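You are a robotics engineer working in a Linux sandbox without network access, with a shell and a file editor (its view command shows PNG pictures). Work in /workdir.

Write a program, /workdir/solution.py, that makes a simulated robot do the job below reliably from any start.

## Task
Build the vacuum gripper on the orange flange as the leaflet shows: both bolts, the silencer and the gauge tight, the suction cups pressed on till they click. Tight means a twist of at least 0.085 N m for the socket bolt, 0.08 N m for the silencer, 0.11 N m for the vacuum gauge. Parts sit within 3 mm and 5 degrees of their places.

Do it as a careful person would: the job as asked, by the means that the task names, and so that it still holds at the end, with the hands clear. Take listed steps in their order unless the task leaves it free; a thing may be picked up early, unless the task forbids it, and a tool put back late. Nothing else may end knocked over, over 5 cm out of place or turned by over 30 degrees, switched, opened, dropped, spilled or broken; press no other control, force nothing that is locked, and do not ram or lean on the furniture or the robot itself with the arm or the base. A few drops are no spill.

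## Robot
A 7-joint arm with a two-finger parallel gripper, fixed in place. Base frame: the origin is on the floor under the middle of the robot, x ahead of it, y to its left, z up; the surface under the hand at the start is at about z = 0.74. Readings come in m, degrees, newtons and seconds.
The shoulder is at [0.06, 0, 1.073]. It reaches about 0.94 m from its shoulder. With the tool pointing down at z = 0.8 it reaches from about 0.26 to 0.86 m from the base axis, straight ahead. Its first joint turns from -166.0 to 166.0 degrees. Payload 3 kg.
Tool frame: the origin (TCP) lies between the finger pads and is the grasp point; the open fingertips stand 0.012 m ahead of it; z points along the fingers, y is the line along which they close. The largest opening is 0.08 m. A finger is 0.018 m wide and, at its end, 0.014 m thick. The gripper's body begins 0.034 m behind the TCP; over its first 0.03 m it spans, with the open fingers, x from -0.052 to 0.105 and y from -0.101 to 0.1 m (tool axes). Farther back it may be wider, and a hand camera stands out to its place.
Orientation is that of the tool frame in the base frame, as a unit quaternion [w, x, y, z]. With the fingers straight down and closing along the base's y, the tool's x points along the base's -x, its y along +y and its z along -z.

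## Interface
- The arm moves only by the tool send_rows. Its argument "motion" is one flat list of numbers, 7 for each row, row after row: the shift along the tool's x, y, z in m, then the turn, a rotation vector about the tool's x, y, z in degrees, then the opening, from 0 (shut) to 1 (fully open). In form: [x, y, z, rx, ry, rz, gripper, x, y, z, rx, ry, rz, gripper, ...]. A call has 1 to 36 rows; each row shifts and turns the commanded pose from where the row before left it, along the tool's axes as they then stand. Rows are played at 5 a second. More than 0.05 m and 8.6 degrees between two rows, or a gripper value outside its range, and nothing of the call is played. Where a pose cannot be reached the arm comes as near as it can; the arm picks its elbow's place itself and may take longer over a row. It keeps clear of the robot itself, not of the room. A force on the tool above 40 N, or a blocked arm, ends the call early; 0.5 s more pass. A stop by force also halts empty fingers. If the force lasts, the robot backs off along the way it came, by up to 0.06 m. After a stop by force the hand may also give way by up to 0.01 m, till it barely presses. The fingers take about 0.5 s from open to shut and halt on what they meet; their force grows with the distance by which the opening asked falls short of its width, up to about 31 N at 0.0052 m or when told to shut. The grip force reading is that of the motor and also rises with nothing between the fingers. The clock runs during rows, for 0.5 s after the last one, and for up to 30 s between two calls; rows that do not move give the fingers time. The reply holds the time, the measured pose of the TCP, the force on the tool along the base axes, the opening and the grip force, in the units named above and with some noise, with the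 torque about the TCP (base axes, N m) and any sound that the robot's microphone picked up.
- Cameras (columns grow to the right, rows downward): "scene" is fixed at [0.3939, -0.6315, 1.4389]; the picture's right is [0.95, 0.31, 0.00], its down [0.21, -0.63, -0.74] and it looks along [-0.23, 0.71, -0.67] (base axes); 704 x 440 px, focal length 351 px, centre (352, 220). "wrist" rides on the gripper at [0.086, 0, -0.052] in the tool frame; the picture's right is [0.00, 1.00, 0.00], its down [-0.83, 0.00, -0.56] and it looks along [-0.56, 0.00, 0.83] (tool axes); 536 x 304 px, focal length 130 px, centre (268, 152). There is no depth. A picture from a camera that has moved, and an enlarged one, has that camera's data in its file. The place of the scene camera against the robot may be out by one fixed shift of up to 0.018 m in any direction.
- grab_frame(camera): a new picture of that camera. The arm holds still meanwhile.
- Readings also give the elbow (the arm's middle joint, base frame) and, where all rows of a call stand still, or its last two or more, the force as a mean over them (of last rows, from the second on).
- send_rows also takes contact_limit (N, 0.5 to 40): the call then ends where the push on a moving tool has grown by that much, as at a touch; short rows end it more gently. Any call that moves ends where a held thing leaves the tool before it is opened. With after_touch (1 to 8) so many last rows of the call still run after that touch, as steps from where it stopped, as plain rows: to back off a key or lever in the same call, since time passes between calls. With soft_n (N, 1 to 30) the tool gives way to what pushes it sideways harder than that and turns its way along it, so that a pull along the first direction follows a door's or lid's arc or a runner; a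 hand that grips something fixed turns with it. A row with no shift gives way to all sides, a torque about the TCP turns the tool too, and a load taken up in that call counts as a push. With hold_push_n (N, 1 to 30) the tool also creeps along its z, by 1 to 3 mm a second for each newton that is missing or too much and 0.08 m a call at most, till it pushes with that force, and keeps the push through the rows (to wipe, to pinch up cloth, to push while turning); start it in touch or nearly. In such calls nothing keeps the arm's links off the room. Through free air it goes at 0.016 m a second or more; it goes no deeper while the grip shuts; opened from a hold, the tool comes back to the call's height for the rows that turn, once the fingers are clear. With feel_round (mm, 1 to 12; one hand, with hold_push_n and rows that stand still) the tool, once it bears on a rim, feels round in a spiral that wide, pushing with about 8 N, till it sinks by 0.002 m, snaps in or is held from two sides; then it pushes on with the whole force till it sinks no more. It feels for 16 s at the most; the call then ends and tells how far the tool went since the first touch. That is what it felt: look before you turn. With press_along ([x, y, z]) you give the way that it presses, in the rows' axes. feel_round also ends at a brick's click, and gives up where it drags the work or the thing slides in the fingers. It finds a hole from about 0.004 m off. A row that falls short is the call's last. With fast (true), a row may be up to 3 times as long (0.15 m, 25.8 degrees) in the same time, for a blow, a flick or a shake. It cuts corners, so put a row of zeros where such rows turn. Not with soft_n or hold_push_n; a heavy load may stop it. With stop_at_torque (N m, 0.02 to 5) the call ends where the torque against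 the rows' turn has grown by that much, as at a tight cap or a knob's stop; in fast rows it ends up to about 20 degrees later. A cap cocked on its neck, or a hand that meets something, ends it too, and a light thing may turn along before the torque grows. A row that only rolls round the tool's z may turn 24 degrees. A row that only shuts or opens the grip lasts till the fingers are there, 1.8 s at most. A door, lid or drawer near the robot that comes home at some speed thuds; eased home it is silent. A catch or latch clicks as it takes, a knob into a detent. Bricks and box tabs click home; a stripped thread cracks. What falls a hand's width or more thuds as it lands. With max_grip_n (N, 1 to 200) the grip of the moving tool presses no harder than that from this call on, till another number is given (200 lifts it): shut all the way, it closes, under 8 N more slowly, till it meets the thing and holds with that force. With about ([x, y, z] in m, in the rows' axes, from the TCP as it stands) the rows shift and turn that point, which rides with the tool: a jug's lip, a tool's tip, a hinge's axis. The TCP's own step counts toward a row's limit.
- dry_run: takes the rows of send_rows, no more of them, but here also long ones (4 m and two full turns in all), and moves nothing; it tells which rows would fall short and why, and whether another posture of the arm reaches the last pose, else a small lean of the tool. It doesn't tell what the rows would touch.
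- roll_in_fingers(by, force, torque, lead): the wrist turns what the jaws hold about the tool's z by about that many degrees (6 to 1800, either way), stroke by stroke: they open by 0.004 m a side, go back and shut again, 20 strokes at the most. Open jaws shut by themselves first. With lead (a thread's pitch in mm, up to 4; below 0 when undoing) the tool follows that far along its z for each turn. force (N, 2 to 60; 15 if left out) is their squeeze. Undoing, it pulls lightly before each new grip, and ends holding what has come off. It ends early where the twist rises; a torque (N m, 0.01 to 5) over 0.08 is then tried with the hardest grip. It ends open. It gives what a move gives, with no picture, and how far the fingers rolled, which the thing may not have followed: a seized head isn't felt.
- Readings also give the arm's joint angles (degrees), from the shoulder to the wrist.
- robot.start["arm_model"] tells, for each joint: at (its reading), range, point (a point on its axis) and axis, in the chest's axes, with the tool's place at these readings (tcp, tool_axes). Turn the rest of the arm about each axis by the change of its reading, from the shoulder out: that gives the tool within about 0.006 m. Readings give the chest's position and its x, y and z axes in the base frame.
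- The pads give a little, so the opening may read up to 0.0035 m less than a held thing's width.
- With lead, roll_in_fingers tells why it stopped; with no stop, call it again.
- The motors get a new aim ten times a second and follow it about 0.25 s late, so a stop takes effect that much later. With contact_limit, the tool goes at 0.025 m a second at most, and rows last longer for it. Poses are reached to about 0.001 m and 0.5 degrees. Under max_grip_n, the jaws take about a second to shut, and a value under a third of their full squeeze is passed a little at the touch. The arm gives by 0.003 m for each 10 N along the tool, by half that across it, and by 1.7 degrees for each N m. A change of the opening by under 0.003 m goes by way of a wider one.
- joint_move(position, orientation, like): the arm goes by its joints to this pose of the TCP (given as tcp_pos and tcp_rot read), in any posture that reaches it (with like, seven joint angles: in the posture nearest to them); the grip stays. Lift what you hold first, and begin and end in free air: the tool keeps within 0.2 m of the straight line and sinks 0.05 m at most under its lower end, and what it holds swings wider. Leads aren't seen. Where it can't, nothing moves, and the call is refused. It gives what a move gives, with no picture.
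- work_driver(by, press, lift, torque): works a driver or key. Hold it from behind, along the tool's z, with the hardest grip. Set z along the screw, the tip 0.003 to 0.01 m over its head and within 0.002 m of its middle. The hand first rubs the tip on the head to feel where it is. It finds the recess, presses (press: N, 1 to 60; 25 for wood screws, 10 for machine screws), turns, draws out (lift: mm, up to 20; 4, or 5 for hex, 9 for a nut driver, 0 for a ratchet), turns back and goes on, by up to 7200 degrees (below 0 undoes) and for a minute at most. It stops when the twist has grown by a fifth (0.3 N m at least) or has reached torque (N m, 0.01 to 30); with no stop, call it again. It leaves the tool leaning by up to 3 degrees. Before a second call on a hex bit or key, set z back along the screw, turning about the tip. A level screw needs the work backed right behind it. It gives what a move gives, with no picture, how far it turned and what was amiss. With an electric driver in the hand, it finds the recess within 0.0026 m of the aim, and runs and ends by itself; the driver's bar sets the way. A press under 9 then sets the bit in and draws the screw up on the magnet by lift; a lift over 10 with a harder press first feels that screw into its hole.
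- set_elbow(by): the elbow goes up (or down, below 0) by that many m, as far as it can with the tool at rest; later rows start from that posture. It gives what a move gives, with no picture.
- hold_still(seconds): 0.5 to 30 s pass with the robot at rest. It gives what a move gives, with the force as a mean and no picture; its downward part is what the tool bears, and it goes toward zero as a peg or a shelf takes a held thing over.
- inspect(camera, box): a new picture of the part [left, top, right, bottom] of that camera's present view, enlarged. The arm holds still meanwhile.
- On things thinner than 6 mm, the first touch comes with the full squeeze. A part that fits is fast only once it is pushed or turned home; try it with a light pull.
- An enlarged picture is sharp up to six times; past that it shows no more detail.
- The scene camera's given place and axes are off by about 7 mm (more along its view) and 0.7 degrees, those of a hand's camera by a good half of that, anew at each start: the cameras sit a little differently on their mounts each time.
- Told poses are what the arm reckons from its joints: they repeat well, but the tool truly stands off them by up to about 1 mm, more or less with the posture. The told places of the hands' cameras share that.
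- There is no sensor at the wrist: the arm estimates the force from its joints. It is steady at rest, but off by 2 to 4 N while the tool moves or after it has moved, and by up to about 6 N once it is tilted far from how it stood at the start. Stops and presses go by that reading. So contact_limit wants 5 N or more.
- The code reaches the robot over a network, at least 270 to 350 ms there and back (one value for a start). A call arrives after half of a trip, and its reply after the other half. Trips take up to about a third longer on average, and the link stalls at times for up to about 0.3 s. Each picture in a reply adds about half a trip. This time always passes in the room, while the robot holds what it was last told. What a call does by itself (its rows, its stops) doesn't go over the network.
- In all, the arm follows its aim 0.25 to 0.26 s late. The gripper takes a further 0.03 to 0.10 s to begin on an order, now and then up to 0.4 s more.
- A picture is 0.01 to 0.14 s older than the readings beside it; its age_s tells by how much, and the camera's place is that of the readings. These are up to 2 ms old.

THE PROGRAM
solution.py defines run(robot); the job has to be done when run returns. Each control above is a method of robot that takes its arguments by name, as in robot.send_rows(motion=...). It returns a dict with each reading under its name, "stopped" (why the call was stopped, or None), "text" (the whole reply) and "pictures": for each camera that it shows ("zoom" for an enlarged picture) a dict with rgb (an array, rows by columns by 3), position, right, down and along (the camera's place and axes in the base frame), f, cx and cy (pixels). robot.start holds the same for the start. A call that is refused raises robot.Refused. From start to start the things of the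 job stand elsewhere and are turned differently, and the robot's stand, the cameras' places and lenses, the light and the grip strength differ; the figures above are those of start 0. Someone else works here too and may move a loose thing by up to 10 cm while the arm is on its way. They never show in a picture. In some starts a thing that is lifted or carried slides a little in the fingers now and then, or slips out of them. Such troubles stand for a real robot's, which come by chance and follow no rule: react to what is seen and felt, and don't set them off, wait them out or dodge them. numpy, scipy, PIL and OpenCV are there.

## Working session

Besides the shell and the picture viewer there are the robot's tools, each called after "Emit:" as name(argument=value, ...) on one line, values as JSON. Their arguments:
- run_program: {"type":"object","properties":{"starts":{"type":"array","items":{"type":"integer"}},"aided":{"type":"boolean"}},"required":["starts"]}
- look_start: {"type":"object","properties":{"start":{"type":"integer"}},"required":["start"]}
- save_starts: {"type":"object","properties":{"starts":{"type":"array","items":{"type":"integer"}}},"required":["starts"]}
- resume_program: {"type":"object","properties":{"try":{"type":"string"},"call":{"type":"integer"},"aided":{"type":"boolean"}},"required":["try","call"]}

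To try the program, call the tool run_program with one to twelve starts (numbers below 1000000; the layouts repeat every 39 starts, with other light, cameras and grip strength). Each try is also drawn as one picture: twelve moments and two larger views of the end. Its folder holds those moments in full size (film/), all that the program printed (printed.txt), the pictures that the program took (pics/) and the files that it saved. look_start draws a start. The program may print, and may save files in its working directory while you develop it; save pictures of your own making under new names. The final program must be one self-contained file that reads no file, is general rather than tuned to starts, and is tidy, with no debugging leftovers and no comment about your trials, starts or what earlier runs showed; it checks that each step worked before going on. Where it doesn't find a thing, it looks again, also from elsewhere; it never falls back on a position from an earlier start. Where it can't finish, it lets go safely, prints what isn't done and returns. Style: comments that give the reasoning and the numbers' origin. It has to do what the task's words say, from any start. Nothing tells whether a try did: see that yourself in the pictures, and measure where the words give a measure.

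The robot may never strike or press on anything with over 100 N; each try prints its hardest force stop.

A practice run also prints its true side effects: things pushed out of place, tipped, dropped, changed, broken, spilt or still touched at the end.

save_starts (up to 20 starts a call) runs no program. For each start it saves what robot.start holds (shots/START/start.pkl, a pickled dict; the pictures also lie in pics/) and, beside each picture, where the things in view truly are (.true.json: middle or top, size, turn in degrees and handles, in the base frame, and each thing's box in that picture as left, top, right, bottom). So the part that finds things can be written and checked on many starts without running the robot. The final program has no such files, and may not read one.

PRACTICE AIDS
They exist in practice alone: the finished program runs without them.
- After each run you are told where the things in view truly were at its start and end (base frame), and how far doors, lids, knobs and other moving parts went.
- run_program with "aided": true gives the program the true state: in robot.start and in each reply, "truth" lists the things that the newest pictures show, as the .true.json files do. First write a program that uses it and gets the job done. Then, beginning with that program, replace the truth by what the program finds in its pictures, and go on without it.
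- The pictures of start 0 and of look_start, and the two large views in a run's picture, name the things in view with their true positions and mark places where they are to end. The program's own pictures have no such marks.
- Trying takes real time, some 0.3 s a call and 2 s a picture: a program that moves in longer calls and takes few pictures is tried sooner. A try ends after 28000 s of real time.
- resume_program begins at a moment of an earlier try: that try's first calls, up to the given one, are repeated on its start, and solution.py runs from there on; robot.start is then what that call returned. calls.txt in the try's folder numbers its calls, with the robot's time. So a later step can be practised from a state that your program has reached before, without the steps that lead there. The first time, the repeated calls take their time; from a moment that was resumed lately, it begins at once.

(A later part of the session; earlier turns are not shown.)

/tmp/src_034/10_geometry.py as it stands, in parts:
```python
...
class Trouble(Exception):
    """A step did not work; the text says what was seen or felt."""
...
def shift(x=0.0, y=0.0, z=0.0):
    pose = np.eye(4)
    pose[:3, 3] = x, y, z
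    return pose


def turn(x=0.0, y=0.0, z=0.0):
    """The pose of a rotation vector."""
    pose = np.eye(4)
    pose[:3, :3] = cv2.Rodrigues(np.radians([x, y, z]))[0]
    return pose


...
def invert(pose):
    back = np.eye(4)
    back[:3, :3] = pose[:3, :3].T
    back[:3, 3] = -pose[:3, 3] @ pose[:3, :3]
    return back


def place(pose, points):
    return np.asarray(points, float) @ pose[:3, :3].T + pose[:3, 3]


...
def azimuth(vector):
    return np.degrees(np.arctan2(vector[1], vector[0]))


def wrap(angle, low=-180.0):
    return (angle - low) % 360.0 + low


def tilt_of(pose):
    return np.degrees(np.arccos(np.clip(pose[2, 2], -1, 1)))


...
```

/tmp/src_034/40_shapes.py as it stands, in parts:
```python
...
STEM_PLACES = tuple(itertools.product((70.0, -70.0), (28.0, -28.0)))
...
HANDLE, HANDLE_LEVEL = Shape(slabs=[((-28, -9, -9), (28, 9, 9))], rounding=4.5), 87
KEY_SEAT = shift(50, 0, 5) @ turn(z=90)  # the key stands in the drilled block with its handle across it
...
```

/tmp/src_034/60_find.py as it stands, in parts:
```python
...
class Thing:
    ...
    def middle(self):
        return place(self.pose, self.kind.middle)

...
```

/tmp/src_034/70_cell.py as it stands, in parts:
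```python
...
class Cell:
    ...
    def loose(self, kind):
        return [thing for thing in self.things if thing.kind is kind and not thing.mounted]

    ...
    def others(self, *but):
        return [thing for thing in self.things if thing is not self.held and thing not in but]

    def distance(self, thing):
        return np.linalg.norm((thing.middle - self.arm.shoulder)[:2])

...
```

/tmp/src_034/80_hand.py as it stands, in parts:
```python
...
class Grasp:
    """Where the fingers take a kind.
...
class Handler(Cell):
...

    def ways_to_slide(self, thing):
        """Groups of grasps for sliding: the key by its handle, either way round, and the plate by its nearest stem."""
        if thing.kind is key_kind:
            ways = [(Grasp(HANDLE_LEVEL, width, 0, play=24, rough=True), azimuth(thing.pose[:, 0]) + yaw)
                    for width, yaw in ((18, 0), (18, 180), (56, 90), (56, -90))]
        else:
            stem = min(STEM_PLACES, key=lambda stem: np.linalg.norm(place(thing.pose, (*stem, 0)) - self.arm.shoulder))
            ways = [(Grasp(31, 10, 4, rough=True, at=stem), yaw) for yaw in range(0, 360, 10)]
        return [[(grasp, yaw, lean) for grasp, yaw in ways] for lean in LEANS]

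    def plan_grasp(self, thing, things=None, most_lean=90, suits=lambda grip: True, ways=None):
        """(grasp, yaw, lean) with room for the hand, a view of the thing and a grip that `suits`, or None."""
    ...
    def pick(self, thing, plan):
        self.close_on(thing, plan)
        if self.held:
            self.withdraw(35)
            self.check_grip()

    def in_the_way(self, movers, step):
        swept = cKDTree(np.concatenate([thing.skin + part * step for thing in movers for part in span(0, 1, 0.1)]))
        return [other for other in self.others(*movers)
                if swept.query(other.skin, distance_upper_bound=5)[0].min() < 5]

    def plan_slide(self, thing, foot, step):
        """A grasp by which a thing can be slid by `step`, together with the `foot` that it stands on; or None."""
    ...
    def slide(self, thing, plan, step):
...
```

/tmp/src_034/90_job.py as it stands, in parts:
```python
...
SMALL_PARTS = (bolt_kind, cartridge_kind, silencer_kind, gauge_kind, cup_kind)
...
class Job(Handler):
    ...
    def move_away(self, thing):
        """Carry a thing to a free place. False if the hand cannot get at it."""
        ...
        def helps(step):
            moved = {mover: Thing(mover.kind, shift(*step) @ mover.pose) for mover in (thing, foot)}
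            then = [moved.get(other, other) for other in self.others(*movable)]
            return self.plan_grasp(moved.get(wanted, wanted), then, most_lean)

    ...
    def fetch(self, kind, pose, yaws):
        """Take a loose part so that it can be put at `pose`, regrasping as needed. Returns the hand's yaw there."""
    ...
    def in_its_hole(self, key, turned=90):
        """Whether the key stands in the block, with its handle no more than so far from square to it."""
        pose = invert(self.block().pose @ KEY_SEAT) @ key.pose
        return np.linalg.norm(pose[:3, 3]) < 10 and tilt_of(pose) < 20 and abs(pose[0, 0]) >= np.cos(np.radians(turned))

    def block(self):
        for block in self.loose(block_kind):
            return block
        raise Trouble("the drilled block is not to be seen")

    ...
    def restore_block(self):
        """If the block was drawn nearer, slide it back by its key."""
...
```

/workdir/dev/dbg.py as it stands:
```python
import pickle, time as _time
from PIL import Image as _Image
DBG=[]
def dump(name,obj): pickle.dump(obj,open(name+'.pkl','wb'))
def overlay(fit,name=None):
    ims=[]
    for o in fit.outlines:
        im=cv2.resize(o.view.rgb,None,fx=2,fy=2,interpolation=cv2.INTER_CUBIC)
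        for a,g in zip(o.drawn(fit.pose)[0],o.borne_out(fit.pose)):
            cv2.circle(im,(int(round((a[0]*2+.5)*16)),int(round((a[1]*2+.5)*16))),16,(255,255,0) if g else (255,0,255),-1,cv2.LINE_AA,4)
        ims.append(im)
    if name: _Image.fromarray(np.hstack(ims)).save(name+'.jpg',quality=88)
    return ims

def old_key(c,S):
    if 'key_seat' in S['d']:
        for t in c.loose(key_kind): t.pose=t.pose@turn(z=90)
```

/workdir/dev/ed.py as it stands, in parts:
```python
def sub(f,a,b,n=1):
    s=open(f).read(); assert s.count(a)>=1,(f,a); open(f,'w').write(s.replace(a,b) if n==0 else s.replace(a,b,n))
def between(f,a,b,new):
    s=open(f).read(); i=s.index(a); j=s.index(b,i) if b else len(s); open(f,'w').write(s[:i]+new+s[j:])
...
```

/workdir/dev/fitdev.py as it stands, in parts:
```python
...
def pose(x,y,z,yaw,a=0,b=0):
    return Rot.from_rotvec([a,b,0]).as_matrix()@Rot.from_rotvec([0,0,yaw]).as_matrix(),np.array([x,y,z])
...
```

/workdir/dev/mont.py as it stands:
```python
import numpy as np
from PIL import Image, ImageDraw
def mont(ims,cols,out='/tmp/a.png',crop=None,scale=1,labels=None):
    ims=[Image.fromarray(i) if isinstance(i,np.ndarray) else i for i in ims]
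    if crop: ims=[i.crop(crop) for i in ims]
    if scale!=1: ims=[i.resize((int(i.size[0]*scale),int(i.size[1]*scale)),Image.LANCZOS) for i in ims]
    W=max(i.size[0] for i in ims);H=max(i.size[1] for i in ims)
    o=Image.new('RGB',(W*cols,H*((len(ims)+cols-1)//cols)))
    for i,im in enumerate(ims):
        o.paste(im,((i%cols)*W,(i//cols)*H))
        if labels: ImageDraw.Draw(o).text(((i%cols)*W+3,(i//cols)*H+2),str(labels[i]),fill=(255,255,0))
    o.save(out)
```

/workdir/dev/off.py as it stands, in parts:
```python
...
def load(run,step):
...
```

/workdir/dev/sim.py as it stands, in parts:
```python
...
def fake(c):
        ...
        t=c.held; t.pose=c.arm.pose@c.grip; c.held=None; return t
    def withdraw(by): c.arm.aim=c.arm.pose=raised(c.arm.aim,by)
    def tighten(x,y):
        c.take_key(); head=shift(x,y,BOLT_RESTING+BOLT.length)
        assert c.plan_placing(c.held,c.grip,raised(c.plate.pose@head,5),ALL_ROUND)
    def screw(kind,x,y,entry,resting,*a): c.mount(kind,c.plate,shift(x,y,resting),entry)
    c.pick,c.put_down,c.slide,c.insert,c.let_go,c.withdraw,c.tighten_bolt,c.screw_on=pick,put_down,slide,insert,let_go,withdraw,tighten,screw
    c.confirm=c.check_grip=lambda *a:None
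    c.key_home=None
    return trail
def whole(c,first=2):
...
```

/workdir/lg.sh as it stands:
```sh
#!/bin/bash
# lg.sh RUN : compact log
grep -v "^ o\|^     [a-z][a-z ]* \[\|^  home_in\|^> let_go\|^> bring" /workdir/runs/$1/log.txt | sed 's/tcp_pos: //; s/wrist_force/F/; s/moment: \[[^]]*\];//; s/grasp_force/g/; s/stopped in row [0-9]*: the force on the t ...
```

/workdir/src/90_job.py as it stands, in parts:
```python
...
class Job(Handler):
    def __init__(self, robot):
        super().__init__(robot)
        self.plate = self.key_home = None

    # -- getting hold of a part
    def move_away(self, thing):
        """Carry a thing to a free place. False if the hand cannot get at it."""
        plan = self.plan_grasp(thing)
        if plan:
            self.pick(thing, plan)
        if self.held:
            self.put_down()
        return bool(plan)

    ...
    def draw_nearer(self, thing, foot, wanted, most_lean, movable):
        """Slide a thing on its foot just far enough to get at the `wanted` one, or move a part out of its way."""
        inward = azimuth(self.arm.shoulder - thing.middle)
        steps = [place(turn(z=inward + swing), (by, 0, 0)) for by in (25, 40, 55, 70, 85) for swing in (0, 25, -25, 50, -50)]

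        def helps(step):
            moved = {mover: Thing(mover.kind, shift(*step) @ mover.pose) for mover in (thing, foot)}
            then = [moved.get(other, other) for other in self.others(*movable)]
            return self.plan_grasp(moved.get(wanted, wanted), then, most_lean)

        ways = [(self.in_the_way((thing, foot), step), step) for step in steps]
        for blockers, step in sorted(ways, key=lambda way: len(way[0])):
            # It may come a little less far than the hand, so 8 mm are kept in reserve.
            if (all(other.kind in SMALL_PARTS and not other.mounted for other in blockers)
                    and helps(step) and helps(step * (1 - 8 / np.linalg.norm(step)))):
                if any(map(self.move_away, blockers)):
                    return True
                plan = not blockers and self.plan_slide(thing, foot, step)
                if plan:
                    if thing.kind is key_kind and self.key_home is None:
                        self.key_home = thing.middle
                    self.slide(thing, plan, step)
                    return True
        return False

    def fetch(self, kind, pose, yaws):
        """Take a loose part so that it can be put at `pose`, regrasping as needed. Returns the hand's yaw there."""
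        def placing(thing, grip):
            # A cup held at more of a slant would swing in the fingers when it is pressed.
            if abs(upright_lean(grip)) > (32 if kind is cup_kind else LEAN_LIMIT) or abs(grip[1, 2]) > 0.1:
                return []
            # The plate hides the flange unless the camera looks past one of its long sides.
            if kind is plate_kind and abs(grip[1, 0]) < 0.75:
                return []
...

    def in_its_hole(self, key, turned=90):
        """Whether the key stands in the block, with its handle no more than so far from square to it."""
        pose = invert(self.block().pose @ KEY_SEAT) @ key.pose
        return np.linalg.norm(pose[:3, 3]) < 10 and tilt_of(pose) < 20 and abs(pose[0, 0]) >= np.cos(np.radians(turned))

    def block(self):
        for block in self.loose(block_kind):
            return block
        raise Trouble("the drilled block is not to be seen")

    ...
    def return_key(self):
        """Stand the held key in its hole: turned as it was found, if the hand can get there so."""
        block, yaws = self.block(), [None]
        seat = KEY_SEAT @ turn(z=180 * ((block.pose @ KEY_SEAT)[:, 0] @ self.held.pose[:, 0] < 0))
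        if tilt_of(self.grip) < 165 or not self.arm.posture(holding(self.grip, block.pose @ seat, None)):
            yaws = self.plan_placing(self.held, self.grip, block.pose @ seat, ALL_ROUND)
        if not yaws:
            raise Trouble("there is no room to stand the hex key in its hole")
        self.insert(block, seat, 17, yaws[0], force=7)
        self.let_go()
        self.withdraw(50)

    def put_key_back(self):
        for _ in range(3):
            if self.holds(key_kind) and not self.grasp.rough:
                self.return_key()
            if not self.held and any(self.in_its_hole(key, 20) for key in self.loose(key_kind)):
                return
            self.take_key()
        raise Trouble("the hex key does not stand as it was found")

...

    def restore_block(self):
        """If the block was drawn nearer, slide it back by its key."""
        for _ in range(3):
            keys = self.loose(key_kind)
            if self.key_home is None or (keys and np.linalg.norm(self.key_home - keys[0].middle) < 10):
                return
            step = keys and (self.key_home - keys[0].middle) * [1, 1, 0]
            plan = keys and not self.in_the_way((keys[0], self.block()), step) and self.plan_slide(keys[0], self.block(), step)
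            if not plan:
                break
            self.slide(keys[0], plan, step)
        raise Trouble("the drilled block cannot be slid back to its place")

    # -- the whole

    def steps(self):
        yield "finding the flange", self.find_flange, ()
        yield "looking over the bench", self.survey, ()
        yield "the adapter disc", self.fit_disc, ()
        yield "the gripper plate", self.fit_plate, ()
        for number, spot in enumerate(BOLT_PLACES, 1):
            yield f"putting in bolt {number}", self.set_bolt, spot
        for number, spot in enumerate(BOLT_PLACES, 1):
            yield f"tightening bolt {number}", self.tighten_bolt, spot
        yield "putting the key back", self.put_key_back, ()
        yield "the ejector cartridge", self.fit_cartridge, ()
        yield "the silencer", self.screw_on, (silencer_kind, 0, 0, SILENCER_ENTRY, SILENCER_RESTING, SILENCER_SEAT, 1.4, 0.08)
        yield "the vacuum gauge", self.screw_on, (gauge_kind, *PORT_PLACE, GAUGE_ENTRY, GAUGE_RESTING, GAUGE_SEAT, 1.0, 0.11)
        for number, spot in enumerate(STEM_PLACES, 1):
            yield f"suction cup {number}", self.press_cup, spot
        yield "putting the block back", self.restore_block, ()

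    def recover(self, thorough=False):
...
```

Emit:
run_program(starts=[35,64,45,46,47,49,50,51,52,54,43,40])

```text
start 35: the program ran to its end; ended at 877 s after 543 calls; force stops 0; side effects: none; picture: runs/034_start35/film.png
truly, at the start (base frame, m): adapter disc middle [0.561, 0.431, 0.747], turned 73.0 degrees; gripper plate middle [0.405, 0.552, 0.764], turned 150.0 degrees; ejector cartridge middle [0.833, 0.158, 0.758], turned -51.0 degrees; socket bolt middle [0.708, 0.394, 0.756], turned -82.0 degrees; silencer middle [0.719, 0.186, 0.753], turned -141.0 degrees; vacuum gauge middle [0.546, 0.583, 0.753], turned 46.0 degrees; suction cup middle [0.691, 0.576, 0.753], turned 101.0 degrees; suction cup middle [0.579, 0.3, 0.753], turned 30.0 degrees; suction cup middle [0.712, 0.512, 0.753], turned -136.0 degrees; suction cup middle [0.662, 0.28, 0.753], turned 121.0 degrees
truly, at the end (base frame, m): gripper plate middle [0.651, 0.46, 0.828], turned -45.0 degrees; ejector cartridge middle [0.833, 0.158, 0.758], turned -51.0 degrees; socket bolt middle [0.664, 0.446, 0.805], turned -149.0 degrees; socket bolt middle [0.637, 0.473, 0.805], turned -51.0 degrees; silencer middle [0.719, 0.186, 0.753], turned -141.0 degrees; vacuum gauge middle [0.546, 0.583, 0.753], turned 46.0 degrees; suction cup middle [0.274, 0.653, 0.753], turned -50.0 degrees; suction cup middle [0.579, 0.3, 0.753], turned 30.0 degrees; suction cup middle [0.515, 0.411, 0.753], turned -172.0 degrees; suction cup middle [0.662, 0.28, 0.753], turned 121.0 degrees; hex key middle [0.859, 0.334, 0.793], turned -30.0 degrees; peg board middle [0.753, 0.279, 0.747], turned -45.0 degrees; drilled block middle [0.815, 0.358, 0.751], turned -30.0 degrees
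putting in bolt 1: something on the bench has been moved
tightening bolt 1: the hand cannot get hold of the hex key
tightening bolt 1: the hand cannot get hold of the hex key
tightening bolt 1: the hand cannot get hold of the hex key
tightening bolt 1: the hand cannot get hold of the hex key
tightening bolt 1: the hand cannot get hold of the hex key
tightening bolt 1: the hand cannot get hold of the hex key
Not done: tightening bolt 1, tightening bolt 2, putting the key back, the ejector cartridge, the silencer, the vacuum gauge, suction cup 1, suction cup 2, suction cup 3, suction cup 4, putting the block back

start 64: the program ran to its end; ended at 1168 s after 511 calls; force stops 0; side effects: none; picture: runs/034_start64/film.png
truly, at the start (base frame, m): adapter disc middle [0.066, 0.626, 0.747], turned -172.0 degrees; gripper plate middle [0.11, 0.469, 0.764], turned 179.0 degrees; ejector cartridge middle [0.369, 0.662, 0.758], turned 145.0 degrees; socket bolt middle [0.252, 0.57, 0.756], turned -54.0 degrees; socket bolt middle [0.556, 0.628, 0.756], turned -93.0 degrees; silencer middle [0.645, 0.57, 0.753], turned 53.0 degrees; vacuum gauge middle [0.415, 0.645, 0.753], turned 136.0 degrees; suction cup middle [0.311, 0.652, 0.753], turned 125.0 degrees; suction cup middle [0.454, 0.388, 0.753], turned -129.0 degrees; suction cup middle [0.292, 0.381, 0.753], turned 136.0 degrees; suction cup middle [0.71, 0.387, 0.753], turned -108.0 degrees
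truly, at the end (base frame, m): gripper plate middle [0.335, 0.535, 0.827], turned 0.0 degrees; socket bolt middle [0.316, 0.535, 0.801], turned 130.0 degrees; socket bolt middle [0.354, 0.535, 0.801], turned -45.0 degrees; silencer middle [0.335, 0.535, 0.837], turned -177.0 degrees; vacuum gauge middle [0.38, 0.535, 0.85], turned -170.0 degrees; suction cup middle [0.405, 0.563, 0.857], turned -29.0 degrees; suction cup middle [0.405, 0.507, 0.857], turned -114.0 degrees; suction cup middle [0.265, 0.563, 0.857], turned 152.0 degrees; suction cup middle [0.265, 0.507, 0.857], turned -64.0 degrees; gauge stand middle [0.21, 0.61, 0.745], turned 0.0 degrees; hex key middle [0.576, 0.558, 0.793], turned 7.0 degrees; drilled block middle [0.526, 0.553, 0.751], turned 7.0 degrees; leaflet middle [0.279, 0.834, 0.873], turned -5.0 degrees; peg board middle [0.535, 0.48, 0.747], turned 0.0 degrees
The gripper is built.

start 45: the program ran to its end; ended at 1209 s after 529 calls; force stops 0; side effects: none; picture: runs/034_start45/film.png
truly, at the start (base frame, m): adapter disc middle [0.568, 0.145, 0.747], turned 28.0 degrees; gripper plate middle [0.689, 0.176, 0.764], turned -76.0 degrees; ejector cartridge middle [0.668, -0.108, 0.758], turned 64.0 degrees; socket bolt middle [0.834, 0.006, 0.756], turned 130.0 degrees; socket bolt middle [0.863, -0.009, 0.756], turned 7.0 degrees; silencer middle [0.571, -0.192, 0.753], turned -150.0 degrees; vacuum gauge middle [0.583, 0.019, 0.753], turned -7.0 degrees; suction cup middle [0.649, -0.023, 0.753], turned 9.0 degrees; suction cup middle [0.851, -0.122, 0.753], turned 0.0 degrees; suction cup middle [0.663, -0.392, 0.753], turned -84.0 degrees; suction cup middle [0.711, -0.417, 0.753], turned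 -84.0 degrees; peg board middle [0.655, -0.242, 0.747], turned -94.0 degrees; gauge stand middle [0.81, 0.09, 0.745], turned -90.0 degrees; hex key middle [0.78, -0.308, 0.793], turned -85.0 degrees
truly, at the end (base frame, m): gripper plate middle [0.735, -0.035, 0.827], turned -90.0 degrees; socket bolt middle [0.735, -0.054, 0.801], turned -1.0 degrees; socket bolt middle [0.735, -0.016, 0.801], turned 65.0 degrees; silencer middle [0.735, -0.035, 0.837], turned -129.0 degrees; vacuum gauge middle [0.735, -0.08, 0.85], turned 26.0 degrees; suction cup middle [0.707, -0.105, 0.857], turned 21.0 degrees; suction cup middle [0.763, -0.105, 0.857], turned -132.0 degrees; suction cup middle [0.708, 0.035, 0.857], turned 106.0 degrees; suction cup middle [0.764, 0.035, 0.857], turned -42.0 degrees; gauge stand middle [0.81, 0.09, 0.745], turned -90.0 degrees; peg board middle [0.655, -0.242, 0.747], turned -94.0 degrees; leaflet middle [1.019, -0.088, 0.873], turned -100.0 degrees; drilled block middle [0.775, -0.258, 0.751], turned -86.0 degrees; hex key middle [0.779, -0.308, 0.793], turned -85.0 degrees
The gripper is built.

start 46: the program ran to its end; ended at 1184 s after 513 calls; force stops 0; side effects: none; picture: runs/034_start46/film.png
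truly, at the start (base frame, m): adapter disc middle [0.289, 0.575, 0.747], turned 92.0 degrees; gripper plate middle [0.249, 0.813, 0.764], turned -145.0 degrees; ejector cartridge middle [0.33, 0.493, 0.758], turned -18.0 degrees; silencer middle [0.71, 0.474, 0.753], turned 74.0 degrees; vacuum gauge middle [0.488, 0.625, 0.753], turned -177.0 degrees; suction cup middle [0.411, 0.501, 0.761], turned 66.0 degrees; suction cup middle [0.611, 0.493, 0.753], turned -147.0 degrees; suction cup middle [0.393, 0.409, 0.753], turned 131.0 degrees; suction cup middle [0.447, 0.327, 0.753], turned 27.0 degrees; hex key middle [0.574, 0.418, 0.793], turned -51.0 degrees; peg board middle [0.506, 0.385, 0.747], turned -45.0 degrees; drilled block middle [0.542, 0.457, 0.751], turned -51.0 degrees
truly, at the end (base frame, m): gripper plate middle [0.403, 0.566, 0.827], turned -45.0 degrees; socket bolt middle [0.39, 0.579, 0.801], turned -161.0 degrees; socket bolt middle [0.416, 0.552, 0.801], turned 39.0 degrees; silencer middle [0.403, 0.566, 0.837], turned -3.0 degrees; vacuum gauge middle [0.435, 0.534, 0.85], turned 97.0 degrees; suction cup middle [0.374, 0.635, 0.857], turned 52.0 degrees; suction cup middle [0.473, 0.536, 0.857], turned -100.0 degrees; suction cup middle [0.433, 0.496, 0.857], turned 139.0 degrees; suction cup middle [0.334, 0.596, 0.857], turned 51.0 degrees; gauge stand middle [0.368, 0.707, 0.745], turned -45.0 degrees; drilled block middle [0.542, 0.457, 0.751], turned -51.0 degrees; leaflet middle [0.583, 0.815, 0.873], turned -39.0 degrees; peg board middle [0.506, 0.385, 0.747], turned -45.0 degrees
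The gripper is built.

start 47: the program ran to its end; ended at 1347 s after 590 calls; force stops 0; side effects: none; picture: runs/034_start47/film.png
truly, at the start (base frame, m): adapter disc middle [0.156, 0.511, 0.747], turned 53.0 degrees; gripper plate middle [0.083, 0.641, 0.764], turned -101.0 degrees; ejector cartridge middle [0.482, 0.368, 0.758], turned 130.0 degrees; socket bolt middle [0.499, 0.344, 0.756], turned 72.0 degrees; silencer middle [0.244, 0.46, 0.753], turned -73.0 degrees; vacuum gauge middle [0.255, 0.586, 0.753], turned -87.0 degrees; suction cup middle [0.375, 0.237, 0.753], turned -117.0 degrees; suction cup middle [0.421, 0.174, 0.753], turned 116.0 degrees; suction cup middle [0.266, 0.333, 0.753], turned -104.0 degrees; suction cup middle [0.631, 0.316, 0.753], turned 93.0 degrees; peg board middle [0.435, 0.315, 0.747], turned -45.0 degrees; hex key middle [0.528, 0.469, 0.793], turned -44.0 degrees; drilled block middle [0.492, 0.504, 0.751], turned -44.0 degrees
truly, at the end (base frame, m): gripper plate middle [0.333, 0.495, 0.827], turned -45.0 degrees; socket bolt middle [0.346, 0.482, 0.801], turned 115.0 degrees; socket bolt middle [0.319, 0.508, 0.801], turned -74.0 degrees; silencer middle [0.333, 0.495, 0.837], turned -27.0 degrees; vacuum gauge middle [0.364, 0.463, 0.85], turned -98.0 degrees; suction cup middle [0.362, 0.426, 0.857], turned -94.0 degrees; suction cup middle [0.303, 0.564, 0.857], turned 162.0 degrees; suction cup middle [0.402, 0.466, 0.857], turned -58.0 degrees; suction cup middle [0.263, 0.525, 0.857], turned 129.0 degrees; gauge stand middle [0.297, 0.636, 0.745], turned -45.0 degrees; hex key middle [0.527, 0.466, 0.793], turned -44.0 degrees; drilled block middle [0.491, 0.503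, 0.751], turned -45.0 degrees; peg board middle [0.435, 0.315, 0.747], turned -45.0 degrees; leaflet middle [0.598, 0.634, 0.873], turned -47.0 degrees
The gripper is built.

start 49: the program ran to its end; ended at 1122 s after 493 calls; force stops 0; side effects: none; picture: runs/034_start49/film.png
truly, at the start (base frame, m): adapter disc middle [0.379, 0.305, 0.747], turned -81.0 degrees; gripper plate middle [0.259, 0.584, 0.764], turned -59.0 degrees; ejector cartridge middle [0.34, 0.448, 0.758], turned -10.0 degrees; socket bolt middle [0.549, 0.555, 0.756], turned -168.0 degrees; silencer middle [0.629, 0.179, 0.753], turned 38.0 degrees; vacuum gauge middle [0.587, 0.491, 0.753], turned 40.0 degrees; suction cup middle [0.695, 0.343, 0.753], turned -177.0 degrees; suction cup middle [0.396, 0.407, 0.753], turned -35.0 degrees; suction cup middle [0.632, 0.437, 0.753], turned -74.0 degrees; suction cup middle [0.503, 0.195, 0.753], turned -164.0 degrees; gauge stand middle [0.403, 0.601, 0.745], turned -45.0 degrees
truly, at the end (base frame, m): gripper plate middle [0.438, 0.46, 0.827], turned -46.0 degrees; socket bolt middle [0.452, 0.446, 0.801], turned -163.0 degrees; socket bolt middle [0.425, 0.473, 0.801], turned 32.0 degrees; silencer middle [0.438, 0.46, 0.837], turned 76.0 degrees; vacuum gauge middle [0.47, 0.427, 0.85], turned 77.0 degrees; suction cup middle [0.41, 0.529, 0.857], turned 94.0 degrees; suction cup middle [0.507, 0.429, 0.857], turned -36.0 degrees; suction cup middle [0.467, 0.39, 0.857], turned -34.0 degrees; suction cup middle [0.369, 0.49, 0.857], turned -137.0 degrees; gauge stand middle [0.403, 0.601, 0.745], turned -45.0 degrees; hex key middle [0.618, 0.355, 0.793], turned -45.0 degrees; drilled block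 middle [0.585, 0.39, 0.751], turned -45.0 degrees; peg board middle [0.541, 0.279, 0.747], turned -45.0 degrees; leaflet middle [0.674, 0.674, 0.873], turned -58.0 degrees
The gripper is built.

start 50: the program ran to its end; ended at 1213 s after 529 calls; force stops 0; side effects: none; picture: runs/034_start50/film.png
truly, at the start (base frame, m): adapter disc middle [0.504, 0.359, 0.747], turned -52.0 degrees; gripper plate middle [0.354, 0.525, 0.764], turned -41.0 degrees; ejector cartridge middle [0.605, 0.364, 0.758], turned 53.0 degrees; silencer middle [0.566, 0.488, 0.753], turned -16.0 degrees; vacuum gauge middle [0.415, 0.407, 0.753], turned -51.0 degrees; suction cup middle [0.479, 0.28, 0.753], turned -22.0 degrees; suction cup middle [0.515, 0.242, 0.753], turned -145.0 degrees; suction cup middle [0.83, 0.178, 0.753], turned -79.0 degrees; suction cup middle [0.724, 0.446, 0.753], turned 38.0 degrees; peg board middle [0.647, 0.244, 0.747], turned -45.0 degrees; gauge stand middle [0.509, 0.566, 0.745], turned -45.0 degrees; hex key middle [0.765, 0.269, 0.793], turned -47.0 degrees
truly, at the end (base frame, m): gripper plate middle [0.545, 0.424, 0.827], turned -45.0 degrees; socket bolt middle [0.531, 0.438, 0.801], turned -25.0 degrees; socket bolt middle [0.558, 0.411, 0.801], turned 50.0 degrees; silencer middle [0.545, 0.424, 0.837], turned 165.0 degrees; vacuum gauge middle [0.577, 0.392, 0.85], turned 10.0 degrees; suction cup middle [0.574, 0.355, 0.857], turned -16.0 degrees; suction cup middle [0.515, 0.494, 0.857], turned -134.0 degrees; suction cup middle [0.475, 0.454, 0.857], turned -56.0 degrees; suction cup middle [0.614, 0.394, 0.857], turned -70.0 degrees; gauge stand middle [0.509, 0.566, 0.745], turned -45.0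 degrees; peg board middle [0.647, 0.244, 0.747], turned -45.0 degrees; hex key middle [0.763, 0.27, 0.793], turned -46.0 degrees; drilled block middle [0.731, 0.306, 0.751], turned -47.0 degrees; leaflet middle [0.805, 0.626, 0.873], turned -47.0 degrees
The gripper is built.

start 51: the program ran to its end; ended at 1125 s after 494 calls; force stops 0; side effects: none; picture: runs/034_start51/film.png
truly, at the start (base frame, m): adapter disc middle [0.243, 0.427, 0.747], turned -65.0 degrees; gripper plate middle [0.213, 0.58, 0.764], turned 43.0 degrees; ejector cartridge middle [0.476, 0.208, 0.758], turned 119.0 degrees; socket bolt middle [0.419, 0.56, 0.756], turned 62.0 degrees; socket bolt middle [0.343, 0.438, 0.756], turned -31.0 degrees; silencer middle [0.414, 0.385, 0.753], turned -121.0 degrees; vacuum gauge middle [0.345, 0.559, 0.753], turned -127.0 degrees; suction cup middle [0.583, 0.519, 0.753], turned 109.0 degrees; suction cup middle [0.487, 0.603, 0.753], turned -80.0 degrees; suction cup middle [0.432, 0.291, 0.753], turned 57.0 degrees; suction cup middle [0.666, 0.194, 0.753], turned -147.0 degrees; peg board middle [0.541, 0.279, 0.747], turned -45.0 degrees; hex key middle [0.673, 0.38, 0.793], turned -25.0 degrees; drilled block middle [0.627, 0.4, 0.751], turned -25.0 degrees; gauge stand middle [0.403, 0.601, 0.745], turned -45.0 degrees; leaflet middle [0.606, 0.731, 0.873], turned -38.0 degrees
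truly, at the end (base frame, m): gripper plate middle [0.439, 0.46, 0.827], turned -45.0 degrees; socket bolt middle [0.425, 0.473, 0.801], turned -79.0 degrees; socket bolt middle [0.452, 0.446, 0.801], turned 31.0 degrees; silencer middle [0.439, 0.46, 0.837], turned -73.0 degrees; vacuum gauge middle [0.47, 0.428, 0.85], turned -20.0 degrees; suction cup middle [0.508, 0.429, 0.857], turned 65.0 degrees; suction cup middle [0.409, 0.529, 0.857], turned -75.0 degrees; suction cup middle [0.468, 0.39, 0.857], turned 69.0 degrees; suction cup middle [0.37, 0.49, 0.857], turned -101.0 degrees; gauge stand middle [0.403, 0.601, 0.745], turned -45.0 degrees; drilled block middle [0.627, 0.4, 0.751], turned -25.0 degrees; peg board middle [0.541, 0.279, 0.747], turned -45.0 degrees; leaflet middle [0.606, 0.731, 0.873], turned -38.0 degrees
The gripper is built.

start 52: the program ran to its end; ended at 1292 s after 550 calls; force stops 0; side effects: none; picture: runs/034_start52/film.png
truly, at the start (base frame, m): adapter disc middle [0.274, 0.527, 0.747], turned 150.0 degrees; gripper plate middle [0.291, 0.705, 0.764], turned 36.0 degrees; ejector cartridge middle [0.479, 0.314, 0.758], turned -56.0 degrees; silencer middle [0.632, 0.511, 0.753], turned 37.0 degrees; vacuum gauge middle [0.561, 0.621, 0.753], turned 134.0 degrees; suction cup middle [0.49, 0.612, 0.753], turned 154.0 degrees; suction cup middle [0.389, 0.558, 0.753], turned 79.0 degrees; suction cup middle [0.569, 0.52, 0.753], turned -6.0 degrees; suction cup middle [0.783, 0.367, 0.753], turned 161.0 degrees; gauge stand middle [0.438, 0.636, 0.745], turned -45.0 degrees
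truly, at the end (base frame, m): gripper plate middle [0.474, 0.495, 0.827], turned -45.0 degrees; socket bolt middle [0.46, 0.508, 0.801], turned 156.0 degrees; silencer middle [0.474, 0.495, 0.837], turned 61.0 degrees; vacuum gauge middle [0.506, 0.463, 0.85], turned 162.0 degrees; suction cup middle [0.504, 0.426, 0.857], turned 119.0 degrees; suction cup middle [0.444, 0.564, 0.857], turned 40.0 degrees; suction cup middle [0.543, 0.465, 0.857], turned 166.0 degrees; suction cup middle [0.405, 0.525, 0.857], turned 3.0 degrees; gauge stand middle [0.438, 0.636, 0.745], turned -45.0 degrees; hex key middle [0.662, 0.376, 0.793], turned -38.0 degrees; drilled block middle [0.624, 0.408, 0.751], turned -38.0 degrees; peg board middle [0.576, 0.315, 0.747], turned -45.0 degrees; leaflet middle [0.76, 0.655, 0.873], turned -53.0 degrees
The gripper is built.

start 54: the program ran to its end; ended at 1130 s after 510 calls; force stops 0; side effects: none; picture: runs/034_start54/film.png
truly, at the start (base frame, m): adapter disc middle [0.118, 0.689, 0.747], turned -69.0 degrees; gripper plate middle [0.207, 0.847, 0.764], turned -139.0 degrees; ejector cartridge middle [0.447, 0.499, 0.758], turned -1.0 degrees; socket bolt middle [0.373, 0.374, 0.756], turned 136.0 degrees; silencer middle [0.439, 0.246, 0.753], turned 70.0 degrees; vacuum gauge middle [0.533, 0.555, 0.753], turned -32.0 degrees; suction cup middle [0.285, 0.483, 0.753], turned 163.0 degrees; suction cup middle [0.577, 0.507, 0.753], turned -46.0 degrees; suction cup middle [0.523, 0.211, 0.753], turned 68.0 degrees; suction cup middle [0.37, 0.44, 0.761], turned 123.0 degrees; hex key middle [0.544, 0.392, 0.793], turned -64.0 degrees; peg board middle [0.439, 0.395, 0.747], turned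 -46.0 degrees
truly, at the end (base frame, m): gripper plate middle [0.333, 0.566, 0.827], turned -45.0 degrees; socket bolt middle [0.319, 0.579, 0.801], turned -110.0 degrees; socket bolt middle [0.346, 0.552, 0.801], turned 120.0 degrees; silencer middle [0.333, 0.566, 0.837], turned 106.0 degrees; vacuum gauge middle [0.365, 0.534, 0.85], turned -1.0 degrees; suction cup middle [0.362, 0.496, 0.857], turned 159.0 degrees; suction cup middle [0.303, 0.635, 0.857], turned -36.0 degrees; suction cup middle [0.263, 0.595, 0.857], turned 93.0 degrees; suction cup middle [0.402, 0.536, 0.857], turned -142.0 degrees; gauge stand middle [0.297, 0.707, 0.745], turned -45.0 degrees; peg board middle [0.44, 0.394, 0.747], turned -46.0 degrees; drilled block middle [0.523, 0.437, 0.751], turned -65.0 degrees; leaflet middle [0.606, 0.755, 0.873], turned -49.0 degrees
The gripper is built.

start 43: the program ran to its end; ended at 1510 s after 661 calls; force stops 0; side effects: none; picture: runs/034_start43/film.png
truly, at the start (base frame, m): adapter disc middle [0.455, 0.428, 0.747], turned 157.0 degrees; gripper plate middle [0.285, 0.752, 0.764], turned 119.0 degrees; ejector cartridge middle [0.462, 0.598, 0.758], turned 83.0 degrees; socket bolt middle [0.664, 0.436, 0.756], turned -27.0 degrees; socket bolt middle [0.615, 0.462, 0.756], turned -168.0 degrees; silencer middle [0.591, 0.506, 0.753], turned 27.0 degrees; vacuum gauge middle [0.386, 0.625, 0.753], turned 18.0 degrees; suction cup middle [0.55, 0.608, 0.753], turned -124.0 degrees; suction cup middle [0.813, 0.327, 0.753], turned -172.0 degrees; suction cup middle [0.617, 0.561, 0.753], turned 128.0 degrees; suction cup middle [0.555, 0.266, 0.753], turned 91.0 degrees; peg board middle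 [0.612, 0.35, 0.747], turned -45.0 degrees
truly, at the end (base frame, m): gripper plate middle [0.509, 0.53, 0.827], turned -45.0 degrees; silencer middle [0.509, 0.53, 0.837], turned -32.0 degrees; vacuum gauge middle [0.541, 0.499, 0.85], turned 35.0 degrees; suction cup middle [0.539, 0.461, 0.857], turned 175.0 degrees; suction cup middle [0.479, 0.6, 0.857], turned 40.0 degrees; suction cup middle [0.44, 0.56, 0.857], turned 43.0 degrees; suction cup middle [0.578, 0.501, 0.857], turned 53.0 degrees; hex key middle [0.757, 0.482, 0.793], turned -50.0 degrees; leaflet middle [0.762, 0.694, 0.873], turned -43.0 degrees; gauge stand middle [0.474, 0.672, 0.745], turned -45.0 degrees; drilled block middle [0.711, 0.502, 0.751], turned -28.0 degrees; peg board middle [0.612, 0.35, 0.747], turned -45.0 degrees
The gripper is built.

start 40: the program ran to its end; ended at 1142 s after 493 calls; force stops 0; side effects: none; picture: runs/034_start40/film.png
truly, at the start (base frame, m): adapter disc middle [0.331, 0.398, 0.747], turned 37.0 degrees; gripper plate middle [0.39, 0.548, 0.764], turned -36.0 degrees; ejector cartridge middle [0.506, 0.261, 0.758], turned 67.0 degrees; silencer middle [0.785, 0.369, 0.753], turned 15.0 degrees; vacuum gauge middle [0.407, 0.367, 0.753], turned 16.0 degrees; suction cup middle [0.548, 0.518, 0.753], turned 158.0 degrees; suction cup middle [0.789, 0.141, 0.753], turned 26.0 degrees; suction cup middle [0.604, 0.415, 0.761], turned -96.0 degrees; suction cup middle [0.567, 0.321, 0.761], turned -62.0 degrees
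truly, at the end (base frame, m): gripper plate middle [0.545, 0.425, 0.827], turned -46.0 degrees; socket bolt middle [0.531, 0.438, 0.801], turned 178.0 degrees; socket bolt middle [0.558, 0.411, 0.801], turned -153.0 degrees; silencer middle [0.545, 0.425, 0.837], turned -157.0 degrees; vacuum gauge middle [0.576, 0.392, 0.85], turned 40.0 degrees; suction cup middle [0.573, 0.355, 0.857], turned 141.0 degrees; suction cup middle [0.476, 0.455, 0.857], turned 60.0 degrees; suction cup middle [0.516, 0.494, 0.857], turned -74.0 degrees; suction cup middle [0.614, 0.394, 0.857], turned 30.0 degrees; gauge stand middle [0.509, 0.566, 0.745], turned -45.0 degrees; leaflet middle [0.681, 0.642, 0.873], turned -33.0 degrees; peg board middle [0.636, 0.269, 0.747], turned -49.0 degrees; drilled block middle [0.711, 0.318, 0.751], turned -41.0 degrees
The gripper is built.
```

```bash
cd /workdir; ./lg.sh 034_start43 130 | grep -v "^     \[" | grep -A4 "slide\|==== 16" | head -50; grep "hex key \[\|drilled block \[" runs/034_start43/log.txt; python3 - <<'E'
exec(open('/workdir/dev/off.py').read())
for st in (2,6,8,9,16):
    c=load('034_start43',st); k=[t for t in c.things if t.kind is key_kind][0]; b=c.block(); print(st,k.middle.round(),round(azimuth(k.pose[:,0])),round(tilt_of(k.pose)),b.middle.round(),round(azimuth(b.pose[:,0])))
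c=load('034_start35',6); s=c.loose(key_kind)[0]; print(s.middle,c.distance(s), c.arm.shoulder)
for t in c.others(s): 
    if np.linalg.norm(t.middle-s.middle)<260: print(t.kind.name,t.middle.round())
inward = azimuth(c.arm.shoulder - s.middle); print(inward)
for by in (55,70,85,100):
  for sw in (0,25,-25,50,-50):
    step=place(turn(z=inward+sw),(by,0,0)); m=Thing(key_kind,shift(*step)@s.pose)
    print(by,sw,round(c.distance(m)),[t.kind.name for t in c.in_the_way((s,c.block()),step)],bool(c.plan_grasp(m,c.others(s,c.block()),0)),bool(c.plan_slide(s,c.block(),step)))
E
```

```text
> slide hex key t=361 call=216 [-45. -31.   0.]
> pick hex key t=361 call=216 [758. 481. 792.] tilt 0 yaw 241 lean -20 depth 0 ROUGH
> survey t=386
> pick hex key t=402 call=249 [714. 450. 792.] tilt 0 yaw 241 lean 0 depth 0
  t=499.3 work_driver {'by': 3600, 'press': 10, 'lift': 5, 'torque': 0.25} 
--
> slide hex key t=1322 call=561 [-13. -22.   0.]
> pick hex key t=1322 call=561 [714. 451. 792.] tilt 0 yaw 220 lean 0 depth 0 ROUGH
> survey t=1370
> pick suction cup t=1388 call=592 [618. 560. 753.] tilt 0 yaw 5 lean 0 depth -2
  t=1450.6 send_rows {'contact_limit': 28} 
--
==== 16 putting the block back t=1456 call=626 [ 38.  33.  21.  97. -14.  53. -36.]
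> slide hex key t=1456 call=626 [57. 49. -0.]
> pick hex key t=1456 call=626 [701. 432. 792.] tilt 5 yaw 40 lean 20 depth 0 ROUGH
> survey t=1480
END t= 1509.5
     drilled block [715. 505. 750.] tilt 0 1.26
     hex key [758. 481. 792.] tilt 0 0.00
     drilled block [681. 488. 750.] tilt 0 1.03
     hex key [714. 450. 792.] tilt 0 0.00
     drilled block [674. 472. 750.] tilt 0 0.99
     hex key [701. 432. 792.] tilt 5 0.00
     drilled block [712. 501. 750.] tilt 0 1.14
     hex key [758. 480. 792.] tilt 4 0.00
2 [758. 481. 792.] 61 0 [715. 505. 750.] -29
6 [758. 481. 792.] 61 0 [715. 505. 750.] -29
8 [714. 451. 792.] 61 0 [681. 488. 750.] -50
9 [714. 451. 792.] 40 0 [682. 488. 751.] -50
16 [701. 432. 792.] 40 5 [674. 472. 750.] -59
[858.49 333.45 793.23] 865.3589965085899 [  60.    -0.1 1073. ]
flange [651. 459. 802.]
gripper plate [651. 459. 827.]
adapter disc [651. 460. 797.]
socket bolt [664. 446. 805.]
drilled block [815. 358. 751.]
peg board [753. 279. 749.]
suction cup [662. 280. 753.]
silencer [719. 186. 754.]
ejector cartridge [834. 158. 758.]
-157.3287592001967
55 0 810 ['peg board'] False True
55 25 816 ['peg board'] False True
55 -25 816 ['peg board'] False True
55 50 831 ['peg board'] False True
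55 -50 831 [] False True
70 0 795 ['peg board'] True True
70 25 802 ['peg board'] False True
70 -25 802 ['peg board'] False True
70 50 822 ['peg board'] False True
70 -50 822 ['flange'] False True
85 0 780 ['peg board'] True True
85 25 789 ['peg board'] True True
85 -25 789 ['flange', 'peg board'] True True
85 50 813 ['peg board'] False True
85 -50 813 ['flange'] False False
100 0 765 ['peg board'] True True
100 25 776 ['peg board'] True True
100 -25 776 ['flange', 'peg board'] True True
100 50 805 ['peg board'] False True
100 -50 805 ['flange'] False False
```

```bash
cd /workdir; python3 - <<'E'
from PIL import Image
import glob
f=sorted(glob.glob('runs/034_start35/o*_survey.jpg'))[2]
im=Image.open(f); print(im.size); im=im.crop((0,0,2144,1216)).resize((1400,794)); im.save('/tmp/a.png')
E
```

```text
(2144, 1216)
```

View /tmp/a.png

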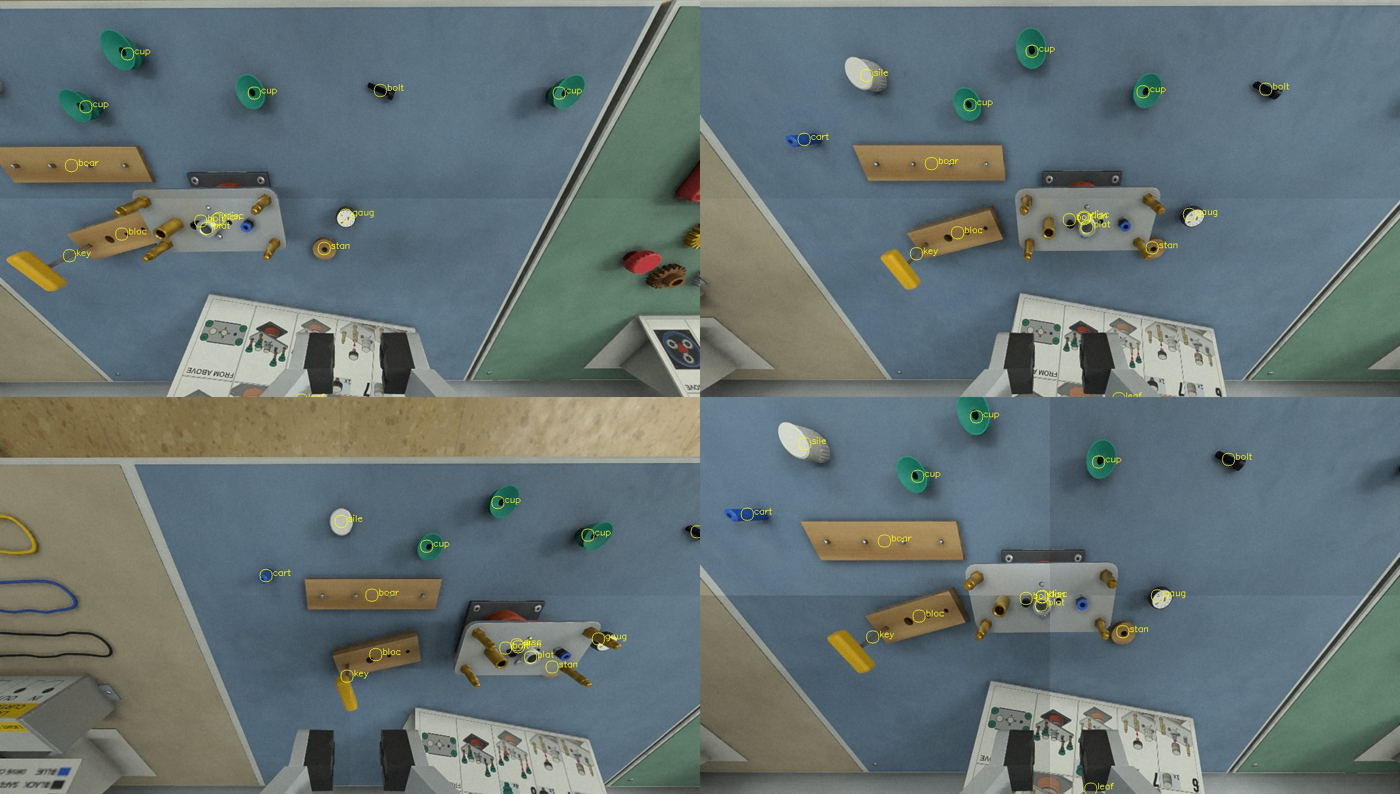

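```bash
cd /workdir; cat > /tmp/e.py <<'E'
exec(open('/workdir/dev/ed.py').read())
between(H,"    def ways_to_slide(self","        return [[(grasp, yaw, lean) for grasp",'''    def ways_to_slide(self, thing):
        """Groups of grasps for sliding: the key by its handle, the board by an inner peg, the plate by its nearest stem."""
        if thing.kind is key_kind:
            ways = [(Grasp(HANDLE_LEVEL, width, 0, play=24, rough=True), azimuth(thing.pose[:, 0]) + yaw)
                    for width, yaw in ((18, 0), (18, 180), (56, 90), (56, -90))]
        elif thing.kind is board_kind:
            ways = [(Grasp(12, 6, 8, rough=True, at=(x, 0)), yaw) for x in (23, -23) for yaw in range(0, 360, 10)]
        else:
            stem = min(STEM_PLACES, key=lambda stem: np.linalg.norm(place(thing.pose, (*stem, 0)) - self.arm.shoulder))
            ways = [(Grasp(31, 10, 4, rough=True, at=stem), yaw) for yaw in range(0, 360, 10)]
''')
between(J,"        ways = [(self.in_the_way((thing, foot), step), step)","    def fetch(self",'''        # It may come a little less far than the hand, so 8 mm are kept in reserve.
        return any(self.may_slide(thing, foot, step) and helps(step) and helps(step * (1 - 8 / np.linalg.norm(step)))
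                   and self.work_along(thing, foot, step)
                   for step in sorted(steps, key=lambda step: len(self.in_the_way((thing, foot), step))))

    def may_slide(self, thing, foot, step):
        return all(other.kind in SMALL_PARTS + (board_kind,) and not other.mounted for other in self.in_the_way((thing, foot), step))

    def work_along(self, thing, foot, step):
        """Slide a thing by `step`, or first get one thing out of its way. False if neither can be done."""
        blockers, ahead = self.in_the_way((thing, foot), step), 40 * step / np.linalg.norm(step)
        if blockers:
            return any(self.move_away(other) if other.kind in SMALL_PARTS
                       else self.may_slide(other, other, ahead) and self.work_along(other, other, ahead) for other in blockers)
        plan = self.plan_slide(thing, foot, step)
        if plan:
            self.homes.setdefault(thing.kind, thing.middle)
            self.slide(thing, plan, step)
        return bool(plan)

''')
between(J,"    def restore_block(self):","    # -- the whole",'''    def slide_back(self, kind):
        """If the key with its block, or the peg board, was slid aside, slide it back to where it was found."""
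        for _ in range(3 if kind in self.homes else 0):
            if not self.loose(kind):
                raise Trouble(f"the {kind.name} is not to be seen")
            thing = self.loose(kind)[0]
            foot, step = self.block() if kind is key_kind else thing, (self.homes[kind] - thing.middle) * [1, 1, 0]
            if np.linalg.norm(step) < 10:
                return
            # The way back is the way it came, so only what is met past the first 10 mm counts.
            plan = not self.in_the_way((thing, foot), step, 10) and self.plan_slide(thing, foot, step)
            if not plan:
                raise Trouble(f"the {foot.kind.name} cannot be slid back to its place")
            self.slide(thing, plan, step)

''')
sub(J,'''        yield "putting the block back", self.restore_block, ()
''','''        yield "putting the block back", self.slide_back, (key_kind,)
        yield "putting the peg board back", self.slide_back, (board_kind,)
''')
sub(J,"        self.plate = self.key_home = None\n","        self.plate = self.key_facing = None\n        self.homes = {}  # where the things stood that have been slid aside\n")
sub(J,'''            if plan:
                self.pick(key, plan)
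''','''            if self.key_facing is None:
                self.key_facing = azimuth(key.pose[:, 0])
            if plan:
                self.pick(key, plan)
''')
between(J,"    def in_its_hole(self","    def block(self):",'''    def in_its_hole(self, key):
        pose = invert(self.block().pose @ KEY_SEAT) @ key.pose
        return np.linalg.norm(pose[:3, 3]) < 10 and tilt_of(pose) < 20

    def turn_back(self, key):
        """The turn that brings the key's handle, which is alike at both ends, back to how it was found."""
        return wrap(2 * (self.key_facing - azimuth(key.pose[:, 0]))) / 2

''')
sub(J,'''        seat = KEY_SEAT @ turn(z=180 * ((block.pose @ KEY_SEAT)[:, 0] @ self.held.pose[:, 0] < 0))
''','''        facing = azimuth(self.held.pose[:, 0]) + self.turn_back(self.held)
        seat = KEY_SEAT @ turn(z=facing - azimuth((block.pose @ KEY_SEAT)[:, 0]))
''')
sub(J,"any(self.in_its_hole(key, 20) for key in","any(self.in_its_hole(key) and abs(self.turn_back(key)) < 15 for key in")
sub('/workdir/dev/sim.py',"    c.key_home=None\n","")
E
python3 /tmp/e.py; grep -n "def in_the_way" -A5 src/80_hand.py
```

```text
237:    def in_the_way(self, movers, step):
238-        swept = cKDTree(np.concatenate([thing.skin + part * step for thing in movers for part in span(0, 1, 0.1)]))
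239-        return [other for other in self.others(*movers)
240-                if swept.query(other.skin, distance_upper_bound=5)[0].min() < 5]
241-
242-    def plan_slide(self, thing, foot, step):
```

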